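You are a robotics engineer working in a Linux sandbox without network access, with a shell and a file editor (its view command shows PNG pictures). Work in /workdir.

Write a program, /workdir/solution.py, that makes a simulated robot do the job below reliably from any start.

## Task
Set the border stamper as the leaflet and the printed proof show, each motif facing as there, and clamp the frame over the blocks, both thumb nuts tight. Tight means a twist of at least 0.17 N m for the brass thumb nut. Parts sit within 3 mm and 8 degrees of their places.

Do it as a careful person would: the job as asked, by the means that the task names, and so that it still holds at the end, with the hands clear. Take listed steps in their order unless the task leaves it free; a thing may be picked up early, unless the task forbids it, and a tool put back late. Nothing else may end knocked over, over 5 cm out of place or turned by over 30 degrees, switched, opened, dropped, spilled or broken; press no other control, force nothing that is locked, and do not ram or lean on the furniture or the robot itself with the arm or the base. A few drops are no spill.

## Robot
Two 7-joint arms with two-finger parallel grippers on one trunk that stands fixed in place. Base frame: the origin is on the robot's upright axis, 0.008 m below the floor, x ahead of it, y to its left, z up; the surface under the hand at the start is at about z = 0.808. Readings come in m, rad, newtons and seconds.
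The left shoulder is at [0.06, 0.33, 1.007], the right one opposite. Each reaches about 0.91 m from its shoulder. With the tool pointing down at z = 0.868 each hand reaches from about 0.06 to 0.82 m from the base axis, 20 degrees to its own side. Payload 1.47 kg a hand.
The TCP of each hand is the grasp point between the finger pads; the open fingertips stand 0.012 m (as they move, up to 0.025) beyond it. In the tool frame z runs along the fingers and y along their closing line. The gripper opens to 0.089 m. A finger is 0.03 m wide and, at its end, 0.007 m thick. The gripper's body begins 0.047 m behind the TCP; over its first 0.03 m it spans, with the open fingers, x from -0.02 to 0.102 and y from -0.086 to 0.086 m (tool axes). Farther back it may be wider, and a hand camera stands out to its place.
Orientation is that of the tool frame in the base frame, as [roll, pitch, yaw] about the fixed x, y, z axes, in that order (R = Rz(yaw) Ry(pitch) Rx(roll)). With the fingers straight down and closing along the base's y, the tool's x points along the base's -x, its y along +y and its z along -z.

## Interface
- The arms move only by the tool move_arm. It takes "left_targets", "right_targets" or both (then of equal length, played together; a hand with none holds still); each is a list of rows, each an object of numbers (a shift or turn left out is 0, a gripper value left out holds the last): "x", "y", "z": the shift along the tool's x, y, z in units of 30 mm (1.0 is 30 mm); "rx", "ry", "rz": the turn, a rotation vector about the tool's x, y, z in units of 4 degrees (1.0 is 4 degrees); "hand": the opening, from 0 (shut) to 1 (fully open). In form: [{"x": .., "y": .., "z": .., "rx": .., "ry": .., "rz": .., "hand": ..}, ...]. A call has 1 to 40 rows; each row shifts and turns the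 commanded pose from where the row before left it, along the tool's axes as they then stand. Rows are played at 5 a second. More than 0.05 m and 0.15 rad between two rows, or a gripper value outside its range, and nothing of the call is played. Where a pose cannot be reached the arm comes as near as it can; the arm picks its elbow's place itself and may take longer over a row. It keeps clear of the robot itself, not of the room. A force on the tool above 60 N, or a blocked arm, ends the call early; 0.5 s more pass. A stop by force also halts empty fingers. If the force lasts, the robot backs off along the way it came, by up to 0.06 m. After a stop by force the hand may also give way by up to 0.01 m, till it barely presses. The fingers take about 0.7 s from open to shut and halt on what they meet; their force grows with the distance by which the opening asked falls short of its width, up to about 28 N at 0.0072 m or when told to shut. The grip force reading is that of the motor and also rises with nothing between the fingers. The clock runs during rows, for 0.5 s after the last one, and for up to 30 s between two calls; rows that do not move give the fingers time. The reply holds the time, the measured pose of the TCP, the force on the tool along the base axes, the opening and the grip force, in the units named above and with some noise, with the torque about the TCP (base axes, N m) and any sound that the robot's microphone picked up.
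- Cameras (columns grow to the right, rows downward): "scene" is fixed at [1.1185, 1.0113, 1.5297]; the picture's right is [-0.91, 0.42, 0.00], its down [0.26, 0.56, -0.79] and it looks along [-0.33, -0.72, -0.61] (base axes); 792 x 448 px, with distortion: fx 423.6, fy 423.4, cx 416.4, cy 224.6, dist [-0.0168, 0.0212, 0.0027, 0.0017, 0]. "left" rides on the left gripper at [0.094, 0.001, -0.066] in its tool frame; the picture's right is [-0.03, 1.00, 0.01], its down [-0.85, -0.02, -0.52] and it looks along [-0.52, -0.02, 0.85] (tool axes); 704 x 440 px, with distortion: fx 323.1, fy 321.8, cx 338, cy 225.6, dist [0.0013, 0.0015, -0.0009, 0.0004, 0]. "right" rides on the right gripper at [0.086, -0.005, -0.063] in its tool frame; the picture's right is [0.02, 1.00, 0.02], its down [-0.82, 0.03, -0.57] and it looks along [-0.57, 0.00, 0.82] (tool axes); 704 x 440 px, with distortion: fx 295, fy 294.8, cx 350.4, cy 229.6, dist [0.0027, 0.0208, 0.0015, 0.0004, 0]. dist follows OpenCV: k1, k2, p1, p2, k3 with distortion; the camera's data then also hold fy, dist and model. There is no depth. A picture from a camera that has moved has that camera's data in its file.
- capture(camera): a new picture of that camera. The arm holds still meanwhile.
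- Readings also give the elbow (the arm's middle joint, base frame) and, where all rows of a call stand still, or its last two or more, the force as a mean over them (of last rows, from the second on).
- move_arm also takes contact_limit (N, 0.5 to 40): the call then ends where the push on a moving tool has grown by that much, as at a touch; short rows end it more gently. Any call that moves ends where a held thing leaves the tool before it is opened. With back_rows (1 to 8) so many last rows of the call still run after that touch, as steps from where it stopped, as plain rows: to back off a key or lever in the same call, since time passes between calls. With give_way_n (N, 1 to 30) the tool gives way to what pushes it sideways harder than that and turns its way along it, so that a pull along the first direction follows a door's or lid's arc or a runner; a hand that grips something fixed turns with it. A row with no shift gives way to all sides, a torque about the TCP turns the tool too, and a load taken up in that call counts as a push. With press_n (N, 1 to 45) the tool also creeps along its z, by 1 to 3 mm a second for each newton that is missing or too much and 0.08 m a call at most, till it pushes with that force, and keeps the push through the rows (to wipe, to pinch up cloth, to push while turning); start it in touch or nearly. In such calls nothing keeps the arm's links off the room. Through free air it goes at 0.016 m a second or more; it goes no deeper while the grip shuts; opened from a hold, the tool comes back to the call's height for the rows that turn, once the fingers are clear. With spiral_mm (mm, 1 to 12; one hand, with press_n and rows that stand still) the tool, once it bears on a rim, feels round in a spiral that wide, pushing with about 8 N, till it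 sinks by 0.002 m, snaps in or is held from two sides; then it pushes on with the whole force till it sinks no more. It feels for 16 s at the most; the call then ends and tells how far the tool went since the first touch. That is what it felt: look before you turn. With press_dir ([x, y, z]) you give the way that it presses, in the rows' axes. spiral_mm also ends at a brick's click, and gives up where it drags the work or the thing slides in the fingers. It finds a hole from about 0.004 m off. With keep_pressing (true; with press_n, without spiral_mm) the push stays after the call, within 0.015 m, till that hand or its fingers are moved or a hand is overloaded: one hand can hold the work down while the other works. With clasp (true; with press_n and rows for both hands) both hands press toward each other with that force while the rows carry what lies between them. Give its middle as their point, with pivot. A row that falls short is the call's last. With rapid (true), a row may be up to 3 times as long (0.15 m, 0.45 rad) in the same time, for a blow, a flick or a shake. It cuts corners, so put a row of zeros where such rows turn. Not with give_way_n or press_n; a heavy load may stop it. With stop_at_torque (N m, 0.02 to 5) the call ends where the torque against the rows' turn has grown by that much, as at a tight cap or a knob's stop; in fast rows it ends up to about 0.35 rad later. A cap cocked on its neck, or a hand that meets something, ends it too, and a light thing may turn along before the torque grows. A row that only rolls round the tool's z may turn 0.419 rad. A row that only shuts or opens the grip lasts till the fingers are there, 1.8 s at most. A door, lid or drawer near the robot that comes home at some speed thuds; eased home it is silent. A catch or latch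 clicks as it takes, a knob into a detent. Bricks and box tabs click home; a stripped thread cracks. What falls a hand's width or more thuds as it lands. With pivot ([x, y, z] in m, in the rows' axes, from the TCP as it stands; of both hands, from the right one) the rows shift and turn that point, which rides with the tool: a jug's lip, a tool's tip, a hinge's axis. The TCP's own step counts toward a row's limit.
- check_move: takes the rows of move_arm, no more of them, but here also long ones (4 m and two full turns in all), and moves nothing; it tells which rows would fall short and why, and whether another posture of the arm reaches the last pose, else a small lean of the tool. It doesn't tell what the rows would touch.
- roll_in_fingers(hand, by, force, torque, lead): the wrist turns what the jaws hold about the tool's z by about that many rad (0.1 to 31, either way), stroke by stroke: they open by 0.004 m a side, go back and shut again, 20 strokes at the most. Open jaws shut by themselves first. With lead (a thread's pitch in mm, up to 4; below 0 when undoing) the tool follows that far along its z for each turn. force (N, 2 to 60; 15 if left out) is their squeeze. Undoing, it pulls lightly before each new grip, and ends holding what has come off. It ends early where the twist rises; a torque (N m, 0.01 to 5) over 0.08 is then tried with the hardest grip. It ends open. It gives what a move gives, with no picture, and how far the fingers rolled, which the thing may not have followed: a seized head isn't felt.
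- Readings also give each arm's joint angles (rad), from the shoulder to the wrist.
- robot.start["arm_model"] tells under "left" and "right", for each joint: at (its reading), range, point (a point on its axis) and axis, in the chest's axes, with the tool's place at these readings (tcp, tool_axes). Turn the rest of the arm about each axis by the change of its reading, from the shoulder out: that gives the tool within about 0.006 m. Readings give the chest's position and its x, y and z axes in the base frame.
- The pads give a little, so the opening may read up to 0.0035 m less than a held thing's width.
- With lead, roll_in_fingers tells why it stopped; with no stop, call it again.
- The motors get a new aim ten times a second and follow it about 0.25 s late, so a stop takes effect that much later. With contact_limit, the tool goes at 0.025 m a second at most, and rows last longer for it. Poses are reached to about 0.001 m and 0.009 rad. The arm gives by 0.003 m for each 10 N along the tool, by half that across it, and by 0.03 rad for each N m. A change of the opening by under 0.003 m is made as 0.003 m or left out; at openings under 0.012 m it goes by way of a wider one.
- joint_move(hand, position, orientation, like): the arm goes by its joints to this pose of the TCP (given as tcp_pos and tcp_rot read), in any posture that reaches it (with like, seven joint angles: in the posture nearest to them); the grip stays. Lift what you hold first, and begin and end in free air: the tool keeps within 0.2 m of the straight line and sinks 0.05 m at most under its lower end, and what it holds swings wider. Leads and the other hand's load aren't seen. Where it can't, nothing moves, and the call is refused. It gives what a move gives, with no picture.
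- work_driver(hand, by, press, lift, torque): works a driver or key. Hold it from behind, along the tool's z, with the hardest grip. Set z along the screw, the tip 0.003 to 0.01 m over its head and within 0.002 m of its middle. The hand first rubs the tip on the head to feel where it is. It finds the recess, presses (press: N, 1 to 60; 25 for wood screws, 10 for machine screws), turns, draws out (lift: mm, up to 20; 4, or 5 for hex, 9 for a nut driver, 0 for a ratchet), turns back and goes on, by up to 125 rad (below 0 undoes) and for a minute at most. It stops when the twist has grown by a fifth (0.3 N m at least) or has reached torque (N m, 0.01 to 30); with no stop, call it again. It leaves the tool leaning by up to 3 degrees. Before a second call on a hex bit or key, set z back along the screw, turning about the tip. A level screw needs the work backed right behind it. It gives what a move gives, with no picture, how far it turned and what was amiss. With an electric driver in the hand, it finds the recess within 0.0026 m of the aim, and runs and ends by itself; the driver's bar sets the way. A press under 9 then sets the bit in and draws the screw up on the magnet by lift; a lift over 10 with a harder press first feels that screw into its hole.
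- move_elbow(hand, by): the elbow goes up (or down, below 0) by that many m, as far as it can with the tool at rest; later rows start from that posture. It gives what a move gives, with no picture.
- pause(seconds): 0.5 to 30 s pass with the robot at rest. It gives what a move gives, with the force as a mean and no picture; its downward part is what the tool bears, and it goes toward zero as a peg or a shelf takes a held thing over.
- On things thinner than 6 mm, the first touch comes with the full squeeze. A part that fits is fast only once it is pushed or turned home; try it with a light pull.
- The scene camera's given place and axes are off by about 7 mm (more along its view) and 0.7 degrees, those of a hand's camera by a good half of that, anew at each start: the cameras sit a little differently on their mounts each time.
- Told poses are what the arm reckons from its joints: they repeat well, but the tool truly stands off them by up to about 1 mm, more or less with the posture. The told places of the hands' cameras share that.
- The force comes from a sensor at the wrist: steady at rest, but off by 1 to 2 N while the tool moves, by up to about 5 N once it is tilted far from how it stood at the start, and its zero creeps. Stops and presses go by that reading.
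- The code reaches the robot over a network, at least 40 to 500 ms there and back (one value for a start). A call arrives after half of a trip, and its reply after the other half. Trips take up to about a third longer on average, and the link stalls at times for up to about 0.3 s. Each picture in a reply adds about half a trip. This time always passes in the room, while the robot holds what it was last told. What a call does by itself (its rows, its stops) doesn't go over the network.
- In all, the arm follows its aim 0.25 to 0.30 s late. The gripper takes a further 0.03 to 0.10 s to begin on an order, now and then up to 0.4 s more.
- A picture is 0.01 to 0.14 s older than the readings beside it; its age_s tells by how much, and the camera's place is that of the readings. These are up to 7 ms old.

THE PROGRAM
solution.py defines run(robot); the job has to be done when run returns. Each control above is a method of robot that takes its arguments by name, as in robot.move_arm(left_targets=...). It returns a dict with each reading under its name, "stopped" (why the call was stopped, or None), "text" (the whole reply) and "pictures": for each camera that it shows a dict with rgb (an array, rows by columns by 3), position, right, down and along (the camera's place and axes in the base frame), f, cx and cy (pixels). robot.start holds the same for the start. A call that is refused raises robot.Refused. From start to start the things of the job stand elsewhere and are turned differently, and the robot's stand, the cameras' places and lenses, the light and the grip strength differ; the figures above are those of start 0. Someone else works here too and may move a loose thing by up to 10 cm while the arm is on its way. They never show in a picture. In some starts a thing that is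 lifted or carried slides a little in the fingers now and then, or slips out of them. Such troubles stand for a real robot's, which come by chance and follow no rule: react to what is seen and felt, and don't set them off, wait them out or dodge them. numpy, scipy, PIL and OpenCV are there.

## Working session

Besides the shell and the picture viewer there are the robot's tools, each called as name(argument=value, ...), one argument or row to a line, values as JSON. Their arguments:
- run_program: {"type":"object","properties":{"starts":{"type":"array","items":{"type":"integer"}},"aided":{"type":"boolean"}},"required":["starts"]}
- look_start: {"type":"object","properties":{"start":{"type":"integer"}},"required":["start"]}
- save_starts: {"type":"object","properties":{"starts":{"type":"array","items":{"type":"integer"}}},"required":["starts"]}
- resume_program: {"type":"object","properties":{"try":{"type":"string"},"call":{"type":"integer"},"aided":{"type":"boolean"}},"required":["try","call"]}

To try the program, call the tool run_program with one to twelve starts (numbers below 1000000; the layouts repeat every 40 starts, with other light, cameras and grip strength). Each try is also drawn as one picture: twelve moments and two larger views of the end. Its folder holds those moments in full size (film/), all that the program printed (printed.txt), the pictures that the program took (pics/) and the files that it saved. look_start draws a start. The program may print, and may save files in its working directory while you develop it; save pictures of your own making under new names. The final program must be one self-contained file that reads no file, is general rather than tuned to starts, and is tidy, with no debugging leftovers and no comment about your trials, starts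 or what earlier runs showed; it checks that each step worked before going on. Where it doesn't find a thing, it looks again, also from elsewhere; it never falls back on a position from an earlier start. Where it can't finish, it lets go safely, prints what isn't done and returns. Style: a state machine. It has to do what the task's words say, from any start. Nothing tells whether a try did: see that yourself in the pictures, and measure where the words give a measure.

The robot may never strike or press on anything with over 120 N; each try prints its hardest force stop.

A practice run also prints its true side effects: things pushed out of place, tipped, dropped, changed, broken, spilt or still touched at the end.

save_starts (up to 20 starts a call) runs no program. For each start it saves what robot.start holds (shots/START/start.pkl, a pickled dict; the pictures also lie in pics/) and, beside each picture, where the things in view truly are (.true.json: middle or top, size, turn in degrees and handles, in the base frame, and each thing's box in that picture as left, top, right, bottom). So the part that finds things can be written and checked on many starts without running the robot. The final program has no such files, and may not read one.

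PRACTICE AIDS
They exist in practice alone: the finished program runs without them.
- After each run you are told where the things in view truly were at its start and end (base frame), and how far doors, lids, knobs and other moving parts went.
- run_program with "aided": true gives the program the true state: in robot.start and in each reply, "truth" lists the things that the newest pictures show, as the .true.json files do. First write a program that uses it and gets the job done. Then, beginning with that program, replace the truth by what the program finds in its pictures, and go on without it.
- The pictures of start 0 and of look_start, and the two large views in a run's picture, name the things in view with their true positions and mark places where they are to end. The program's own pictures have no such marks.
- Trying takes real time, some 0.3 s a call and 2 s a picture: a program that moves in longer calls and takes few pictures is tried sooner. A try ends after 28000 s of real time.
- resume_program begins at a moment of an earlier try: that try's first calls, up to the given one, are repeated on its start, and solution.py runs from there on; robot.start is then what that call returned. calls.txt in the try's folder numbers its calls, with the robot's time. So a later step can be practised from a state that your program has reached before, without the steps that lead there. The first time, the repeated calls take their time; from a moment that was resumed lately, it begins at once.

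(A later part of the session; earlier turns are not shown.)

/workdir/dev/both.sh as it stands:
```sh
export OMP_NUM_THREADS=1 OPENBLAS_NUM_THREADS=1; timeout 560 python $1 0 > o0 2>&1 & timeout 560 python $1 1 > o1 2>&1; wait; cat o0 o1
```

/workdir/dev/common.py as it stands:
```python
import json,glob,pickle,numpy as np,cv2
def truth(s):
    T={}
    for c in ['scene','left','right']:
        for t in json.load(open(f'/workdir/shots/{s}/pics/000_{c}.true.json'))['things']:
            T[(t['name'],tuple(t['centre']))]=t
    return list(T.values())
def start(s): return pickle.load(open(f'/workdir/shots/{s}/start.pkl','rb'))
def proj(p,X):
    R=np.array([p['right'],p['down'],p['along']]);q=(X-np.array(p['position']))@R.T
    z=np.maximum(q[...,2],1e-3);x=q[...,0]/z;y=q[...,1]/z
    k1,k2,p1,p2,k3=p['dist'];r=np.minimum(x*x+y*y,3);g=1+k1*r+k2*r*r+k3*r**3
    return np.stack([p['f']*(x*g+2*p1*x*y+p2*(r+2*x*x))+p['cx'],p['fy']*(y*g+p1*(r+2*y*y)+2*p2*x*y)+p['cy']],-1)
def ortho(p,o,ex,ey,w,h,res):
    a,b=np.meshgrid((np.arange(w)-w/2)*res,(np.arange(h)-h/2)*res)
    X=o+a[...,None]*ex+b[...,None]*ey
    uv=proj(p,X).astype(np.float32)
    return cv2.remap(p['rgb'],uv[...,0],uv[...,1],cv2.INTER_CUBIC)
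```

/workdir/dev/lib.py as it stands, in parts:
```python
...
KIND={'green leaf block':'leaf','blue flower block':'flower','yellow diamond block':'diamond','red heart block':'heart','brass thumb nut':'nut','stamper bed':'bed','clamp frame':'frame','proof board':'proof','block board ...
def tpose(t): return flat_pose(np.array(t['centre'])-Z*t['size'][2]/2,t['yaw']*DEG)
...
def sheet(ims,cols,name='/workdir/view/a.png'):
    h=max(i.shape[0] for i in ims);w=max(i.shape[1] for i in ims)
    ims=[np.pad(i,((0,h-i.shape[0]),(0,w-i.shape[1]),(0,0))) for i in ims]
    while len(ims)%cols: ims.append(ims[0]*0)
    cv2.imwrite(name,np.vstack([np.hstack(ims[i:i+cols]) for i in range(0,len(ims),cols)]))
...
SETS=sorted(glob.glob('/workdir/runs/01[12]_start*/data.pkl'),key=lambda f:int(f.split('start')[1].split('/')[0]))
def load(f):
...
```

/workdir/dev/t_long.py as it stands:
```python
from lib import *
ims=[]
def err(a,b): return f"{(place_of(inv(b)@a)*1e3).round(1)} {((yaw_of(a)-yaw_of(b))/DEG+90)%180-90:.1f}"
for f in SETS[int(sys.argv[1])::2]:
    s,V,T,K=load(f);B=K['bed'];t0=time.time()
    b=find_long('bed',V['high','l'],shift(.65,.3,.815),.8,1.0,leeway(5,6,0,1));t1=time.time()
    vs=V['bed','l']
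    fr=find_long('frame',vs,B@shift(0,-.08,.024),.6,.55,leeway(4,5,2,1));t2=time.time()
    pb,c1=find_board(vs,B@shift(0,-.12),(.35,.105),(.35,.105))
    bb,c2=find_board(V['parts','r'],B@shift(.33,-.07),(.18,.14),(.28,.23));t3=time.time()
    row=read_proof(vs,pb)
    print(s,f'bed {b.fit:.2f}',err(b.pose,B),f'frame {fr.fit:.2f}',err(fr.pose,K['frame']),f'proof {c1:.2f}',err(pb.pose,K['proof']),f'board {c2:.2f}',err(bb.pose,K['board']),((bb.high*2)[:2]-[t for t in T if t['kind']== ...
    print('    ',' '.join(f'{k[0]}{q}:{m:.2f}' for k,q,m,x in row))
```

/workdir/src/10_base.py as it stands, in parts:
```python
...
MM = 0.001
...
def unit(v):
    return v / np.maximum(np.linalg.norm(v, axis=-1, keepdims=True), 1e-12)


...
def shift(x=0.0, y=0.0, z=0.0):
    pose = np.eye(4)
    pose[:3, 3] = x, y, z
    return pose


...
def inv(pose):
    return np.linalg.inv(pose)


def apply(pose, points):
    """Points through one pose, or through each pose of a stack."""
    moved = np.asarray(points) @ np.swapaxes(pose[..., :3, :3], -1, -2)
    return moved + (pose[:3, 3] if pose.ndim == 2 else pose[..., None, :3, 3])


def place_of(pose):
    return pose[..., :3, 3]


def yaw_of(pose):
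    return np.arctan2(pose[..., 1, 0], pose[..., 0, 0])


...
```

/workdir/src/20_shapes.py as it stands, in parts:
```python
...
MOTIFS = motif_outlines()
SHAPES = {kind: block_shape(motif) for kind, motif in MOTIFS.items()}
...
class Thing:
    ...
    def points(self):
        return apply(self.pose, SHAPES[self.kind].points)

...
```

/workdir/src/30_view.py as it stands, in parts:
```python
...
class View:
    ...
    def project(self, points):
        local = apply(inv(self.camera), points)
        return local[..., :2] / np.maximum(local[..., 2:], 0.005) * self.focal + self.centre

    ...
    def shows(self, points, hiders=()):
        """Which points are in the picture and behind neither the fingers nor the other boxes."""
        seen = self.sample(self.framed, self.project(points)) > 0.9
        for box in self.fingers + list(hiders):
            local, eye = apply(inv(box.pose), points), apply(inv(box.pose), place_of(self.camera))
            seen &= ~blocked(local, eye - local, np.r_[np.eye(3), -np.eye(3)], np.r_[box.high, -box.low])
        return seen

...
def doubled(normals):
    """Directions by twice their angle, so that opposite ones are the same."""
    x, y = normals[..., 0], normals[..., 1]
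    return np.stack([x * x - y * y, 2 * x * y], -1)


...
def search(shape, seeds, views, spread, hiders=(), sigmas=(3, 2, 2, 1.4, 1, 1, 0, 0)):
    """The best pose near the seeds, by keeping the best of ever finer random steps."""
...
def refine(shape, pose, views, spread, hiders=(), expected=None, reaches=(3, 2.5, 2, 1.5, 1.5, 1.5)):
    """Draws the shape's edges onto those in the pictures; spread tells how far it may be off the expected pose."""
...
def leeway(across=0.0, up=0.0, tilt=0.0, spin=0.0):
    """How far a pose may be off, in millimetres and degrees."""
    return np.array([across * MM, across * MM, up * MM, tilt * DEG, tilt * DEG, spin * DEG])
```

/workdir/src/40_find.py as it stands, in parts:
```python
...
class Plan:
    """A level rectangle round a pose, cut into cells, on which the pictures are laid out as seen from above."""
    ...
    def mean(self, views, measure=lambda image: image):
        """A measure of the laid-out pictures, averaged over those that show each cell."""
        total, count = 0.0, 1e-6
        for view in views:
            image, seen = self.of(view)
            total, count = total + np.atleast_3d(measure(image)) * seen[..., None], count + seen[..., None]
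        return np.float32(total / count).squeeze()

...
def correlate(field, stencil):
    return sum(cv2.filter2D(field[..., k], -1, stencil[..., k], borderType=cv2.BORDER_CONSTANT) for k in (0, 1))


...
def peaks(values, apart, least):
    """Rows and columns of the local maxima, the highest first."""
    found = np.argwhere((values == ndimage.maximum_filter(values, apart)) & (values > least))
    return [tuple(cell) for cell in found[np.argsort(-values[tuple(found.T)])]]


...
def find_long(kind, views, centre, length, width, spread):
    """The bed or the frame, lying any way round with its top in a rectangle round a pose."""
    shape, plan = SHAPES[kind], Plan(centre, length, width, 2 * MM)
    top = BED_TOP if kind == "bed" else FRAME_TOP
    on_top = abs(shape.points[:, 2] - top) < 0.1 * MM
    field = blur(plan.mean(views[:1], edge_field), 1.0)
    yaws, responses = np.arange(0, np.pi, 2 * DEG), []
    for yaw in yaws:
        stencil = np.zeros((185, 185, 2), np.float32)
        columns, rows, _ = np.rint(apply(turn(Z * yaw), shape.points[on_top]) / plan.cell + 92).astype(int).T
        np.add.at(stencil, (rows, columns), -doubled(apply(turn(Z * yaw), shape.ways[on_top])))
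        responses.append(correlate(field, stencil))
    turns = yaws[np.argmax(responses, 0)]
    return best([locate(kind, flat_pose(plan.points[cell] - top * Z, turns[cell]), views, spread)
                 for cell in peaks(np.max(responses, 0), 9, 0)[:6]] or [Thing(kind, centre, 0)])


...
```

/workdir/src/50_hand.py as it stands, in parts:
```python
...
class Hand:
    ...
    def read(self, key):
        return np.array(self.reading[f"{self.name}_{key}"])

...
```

View /workdir/view/a.png

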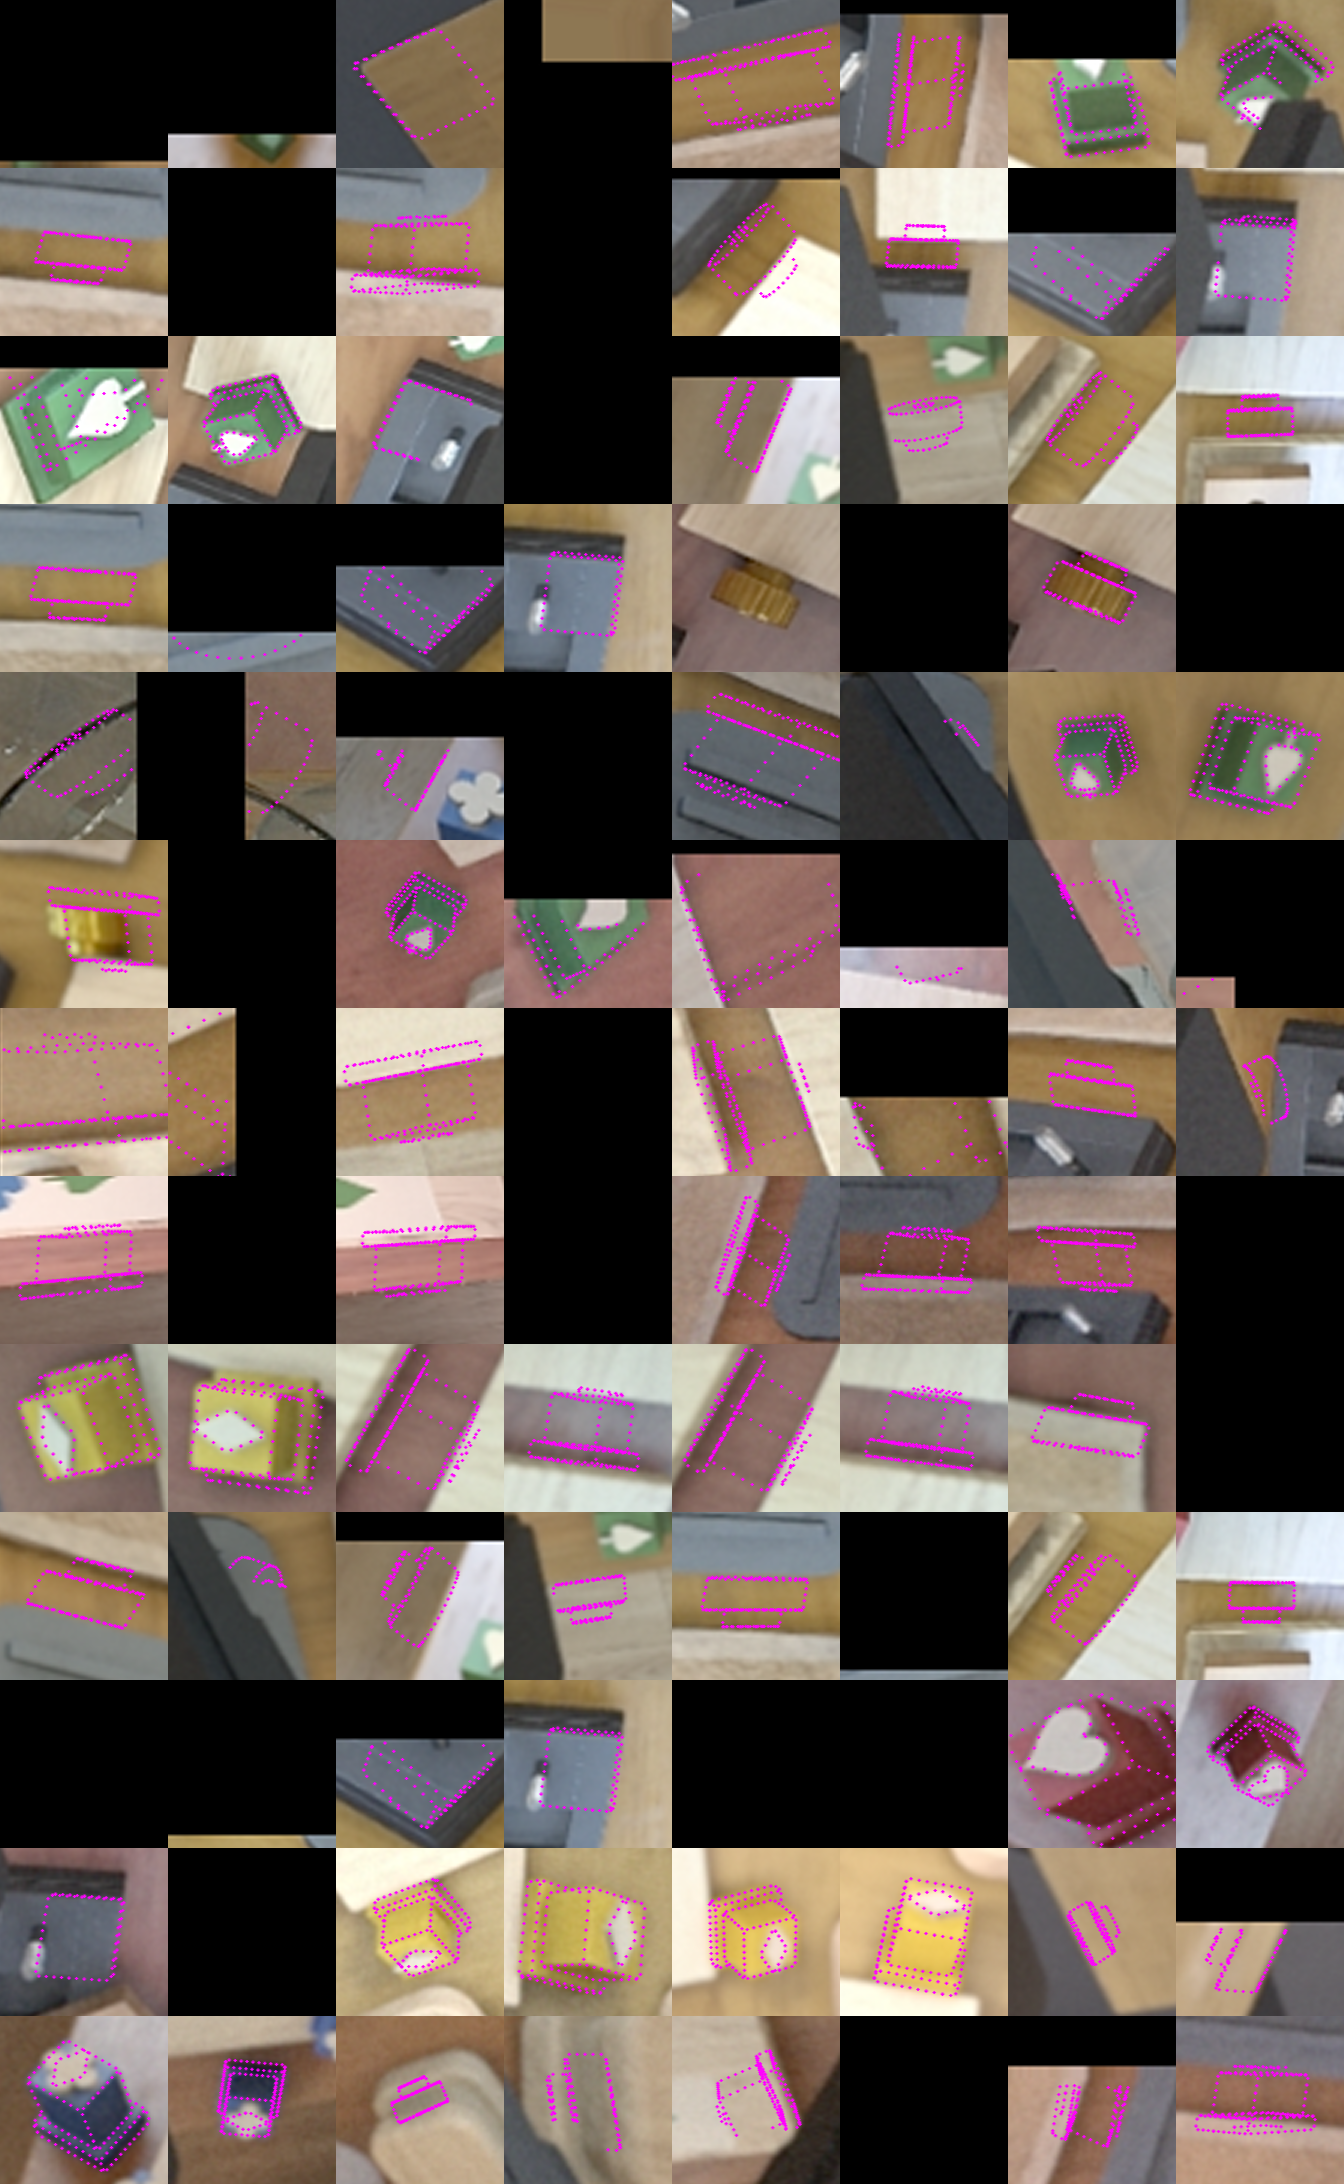

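```bash
cd /workdir; python - <<'E'
s=open('src/40_find.py').read()
s=s.replace("turns = yaws[np.argmax(responses, 0)]","turns = yaws[np.argmax(responses, 0)] + yaw_of(centre)")
open('src/40_find.py','w').write(s)
E
cd dev; cat > t.py <<'E'
from lib import *
for f in SETS:
    if not any(f'start{s}/' in f for s in ((8,15),(20,12))[int(sys.argv[1])]): continue
    s,V,T,K=load(f)
    for h in 'rl':
      for v in V['parts',h]:
        e=[]
        for t in T:
            if t['kind'] in list(MOTIFS)+['nut'] and t['tilt']<1 and v.shows(np.array(t['centre'])):
                p=tpose(t);sh=SHAPES[t['kind']];q=refine(sh,search(sh,p,[v],leeway(2)),[v],leeway(3));e.append(v.project(place_of(q))-v.project(place_of(p)))
        print(s,h,v.focal[0].round(),len(e),np.median(e,0).round(1),np.std(e,0).round(1),place_of(inv(K['bed'])@v.camera).round(2))
E
sh both.sh t.py; sed -i "/print('    '/d" t_long.py; sh both.sh t_long.py | cut -c1-200 | sed 's/proof.*\]//'
```

```text
8 r 329.0 7 [2.1 1.6] [0.3 0.6] [ 0.26 -0.07  0.27]
8 r 329.0 10 [2.2 1.7] [1.  1.1] [ 0.45 -0.16  0.22]
8 r 329.0 10 [1.4 1.4] [0.6 0.5] [ 0.38 -0.08  0.27]
8 r 329.0 10 [0.6 0.9] [0.5 0.3] [0.43 0.01 0.28]
8 l 325.0 10 [1.4 0.2] [0.5 0.5] [0.32 0.02 0.28]
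8 l 325.0 8 [0.7 0.5] [0.5 0.5] [ 0.32 -0.17  0.25]
8 l 325.0 8 [0.5 0.6] [0.4 0.4] [ 0.46 -0.11  0.29]
15 r 309.0 7 [-0.3  1.1] [0.5 0.8] [ 0.28 -0.15  0.28]
15 r 309.0 7 [-0.1 -0.7] [0.2 0.6] [ 0.48 -0.14  0.23]
15 r 309.0 8 [-1.2 -0.8] [0.5 0.5] [ 0.38 -0.07  0.29]
15 r 309.0 9 [-1.7 -0.6] [0.3 0.2] [0.37 0.02 0.29]
15 l 280.0 9 [0.  0.4] [0.4 0.7] [ 0.27 -0.06  0.28]
15 l 280.0 9 [0.2 0.2] [0.5 0.3] [ 0.4  -0.16  0.26]
15 l 280.0 8 [0.  0.4] [0.2 0.5] [ 0.47 -0.06  0.29]
12 r 304.0 9 [-0.5 -0.1] [0.5 0.4] [ 0.32 -0.18  0.28]
12 r 304.0 9 [-0.6 -0.2] [0.4 0.5] [ 0.48 -0.07  0.23]
12 r 304.0 10 [-0.9  0.1] [0.3 0.5] [ 0.38 -0.08  0.28]
12 r 304.0 10 [-0.7  1.2] [0.3 0.4] [0.33 0.02 0.28]
12 l 300.0 10 [0.2 1.8] [0.4 0.6] [ 0.27 -0.02  0.28]
12 l 300.0 9 [0.3 1.4] [0.4 0.3] [ 0.43 -0.15  0.26]
12 l 300.0 10 [0.3 2.2] [0.4 0.4] [ 0.47 -0.01  0.29]
20 r 280.0 9 [ 0.6 -0.9] [0.5 0.5] [ 0.3  -0.15  0.28]
20 r 280.0 9 [ 0.7 -1.2] [0.7 1.1] [ 0.48 -0.09  0.22]
20 r 280.0 9 [-0.  -1.6] [0.7 0.8] [ 0.38 -0.08  0.28]
20 r 280.0 10 [-0.1 -1.4] [0.5 0.6] [0.36 0.02 0.28]
20 l 369.0 8 [1.5 1.5] [0.5 0.6] [ 0.27 -0.04  0.27]
20 l 369.0 10 [ 2.  -2.1] [0.9 0.9] [ 0.43 -0.15  0.25]
20 l 369.0 9 [-0.7 -1.4] [0.6 0.7] [ 0.47 -0.05  0.28]
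0 bed 0.64 [ 0.8  2.6 -0.3] 0.5 frame 0.74 [0.8 0.2 0.3] 0.5  6 7 0 0s
2 bed 0.64 [-2.5 -3.3 -0.4] -0.1 frame 0.70 [-0.8 -1.4 -3.1] 0.2  4 7 0 0s
7 bed 0.80 [-0.5 -0.5 -1. ] -0.0 frame 0.71 [-0.8 -0.6  0.9] 0.5  4 6 0 0s
8 bed 0.57 [0.2 0.9 0.3] -0.5 frame 0.68 [-0.7 -0.4 -0.8] 0.0  4 8 0 0s
12 bed 0.81 [ 1.6 -1.9 -0.5] -0.2 frame 0.72 [-0.5 -1.9 -2.6] -0.0  5 7 0 0s
20 bed 0.67 [0.8 1.5 1.1] -0.5 frame 0.69 [ 1.7 -1.2 -0.3] -0.5  5 8 0 0s
27 bed 0.68 [-1.4 -2.  -1.2] -0.3 frame 0.70 [-0.2 -0.6 -0.7] -0.4  4 5 0 0s
1 bed 0.75 [ 0.5  0.9 -0. ] 0.4 frame 0.73 [-0.5 -0.3 -0.2] 0.0  6 7 0 0s
5 bed 0.64 [-2.6  0.8  0.6] 0.5 frame 0.74 [ 0.1  1.  -0.5] -0.2  4 6 0 0s
7 bed 0.80 [ 0.2  0.8 -3.6] 0.0 frame 0.69 [ 0.1 -0.8  0.4] 0.5  5 8 0 0s
11 bed 0.68 [2.  3.6 1.5] -0.2 frame 0.69 [ 1.  -0.2 -2.5] -0.4  4 6 0 0s
15 bed 0.76 [ 0.8  1.8 -0.7] -0.5 frame 0.71 [-0.5  0.7 -0.6] -0.2  3 7 0 0s
24 bed 0.76 [ 0.6  0.1 -0.5] 0.5 frame 0.74 [0.8 1.6 0.6] 0.6  4 6 0 0s
```

```bash
cd /workdir/dev; cat > t.py <<'E'
from lib import *
from collections import defaultdict
S=defaultdict(list)
for s in range(28):
    T=truth(s);b=[t for t in T if t['name']=='stamper bed']
    if not b: continue
    B=tpose(b[0])
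    for t in T:
        if t['name'] not in KIND or 'board' in t['name']:
            S[t['name']].append(np.r_[apply(inv(B),t['centre']),t.get('size',[0,0,0]),((t.get('yaw',0)-b[0]['yaw'])+45)%180-45])
for k,v in S.items(): print(k,len(v),np.min(v,0).round(3),np.max(v,0).round(3))
ims=[]
for f in SETS[::2]+SETS[9:10]:
    s,V,T,K=load(f);B=K['bed'];vs=V['parts','r']+V['high','r']
    pl=Plan(B@shift(.5,.08,.095),.45,.45,1.5*MM);F=pl.mean(vs,edge_field)
    o=np.stack(np.meshgrid(*[np.arange(-35.,36)]*2),-1);R=[]
    for r in np.arange(32,45,1.5):
        ring=np.exp(-((np.linalg.norm(o,axis=-1)-r/1.5)/1.5)**2);R.append(correlate(F,doubled(unit(o))*ring[...,None]/ring.sum()))
    m=np.max(R,0);pk=peaks(m,41,0)[:2];print(s,[(m[c].round(2),32+1.5*np.argmax(R,0)[c],apply(inv(B),pl.points[c])[:2].round(3)) for c in pk])
    ims+=[(pl.mean(vs)**.8*255).astype(np.uint8)[::-1,:,::-1]]
sheet(ims,4)
E
timeout 500 python t.py
```

```text
block board 25 [ 0.305 -0.107  0.003  0.208  0.166  0.007 -6.   ] [ 0.365 -0.034  0.005  0.243  0.193  0.009 13.   ]
filling cup 25 [  0.538   0.009   0.047   0.075   0.071   0.095 -43.   ] [  0.6     0.249   0.047   0.075   0.071   0.095 130.   ]
trigger 14 [  0.495   0.173   0.149   0.      0.      0.    -45.   ] [  0.578   0.327   0.15    0.      0.      0.    134.   ]
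wooden clapper 5 [ 0.438  0.132  0.02   0.222  0.06   0.041 82.   ] [ 0.481  0.232  0.023  0.234  0.068  0.045 99.   ]
proof board 10 [-0.011 -0.142  0.007  0.35   0.105  0.016 -1.   ] [ 0.03  -0.103  0.009  0.35   0.105  0.016  7.   ]
water sprayer 1 [  0.571   0.252   0.098   0.079   0.06    0.195 -24.   ] [  0.571   0.252   0.098   0.079   0.06    0.195 -24.   ]
spray button 1 [-0.053  0.234  0.142  0.     0.     0.    88.   ] [-0.053  0.234  0.142  0.     0.     0.    88.   ]
filler flap 1 [-0.041  0.232  0.114  0.     0.     0.    88.   ] [-0.041  0.232  0.114  0.     0.     0.    88.   ]
0 [(np.float32(0.54), np.float64(35.0), array([0.541, 0.146])), (np.float32(0.3), np.float64(32.0), array([0.416, 0.241]))]
2 [(np.float32(0.54), np.float64(33.5), array([0.554, 0.169])), (np.float32(0.35), np.float64(36.5), array([0.544, 0.245]))]
7 [(np.float32(0.44), np.float64(35.0), array([0.575, 0.149])), (np.float32(0.26), np.float64(32.0), array([ 0.589, -0.028]))]
8 [(np.float32(0.54), np.float64(33.5), array([0.545, 0.07 ])), (np.float32(0.29), np.float64(39.5), array([0.559, 0.208]))]
12 [(np.float32(0.51), np.float64(33.5), array([0.538, 0.169])), (np.float32(0.28), np.float64(32.0), array([0.566, 0.271]))]
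20 [(np.float32(0.58), np.float64(32.0), array([0.575, 0.109])), (np.float32(0.3), np.float64(32.0), array([0.583, 0.263]))]
27 [(np.float32(0.26), np.float64(33.5), array([0.529, 0.262])), (np.float32(0.23), np.float64(32.0), array([0.43 , 0.275]))]
15 [(np.float32(0.5), np.float64(35.0), array([0.599, 0.019])), (np.float32(0.36), np.float64(35.0), array([0.463, 0.191]))]
```

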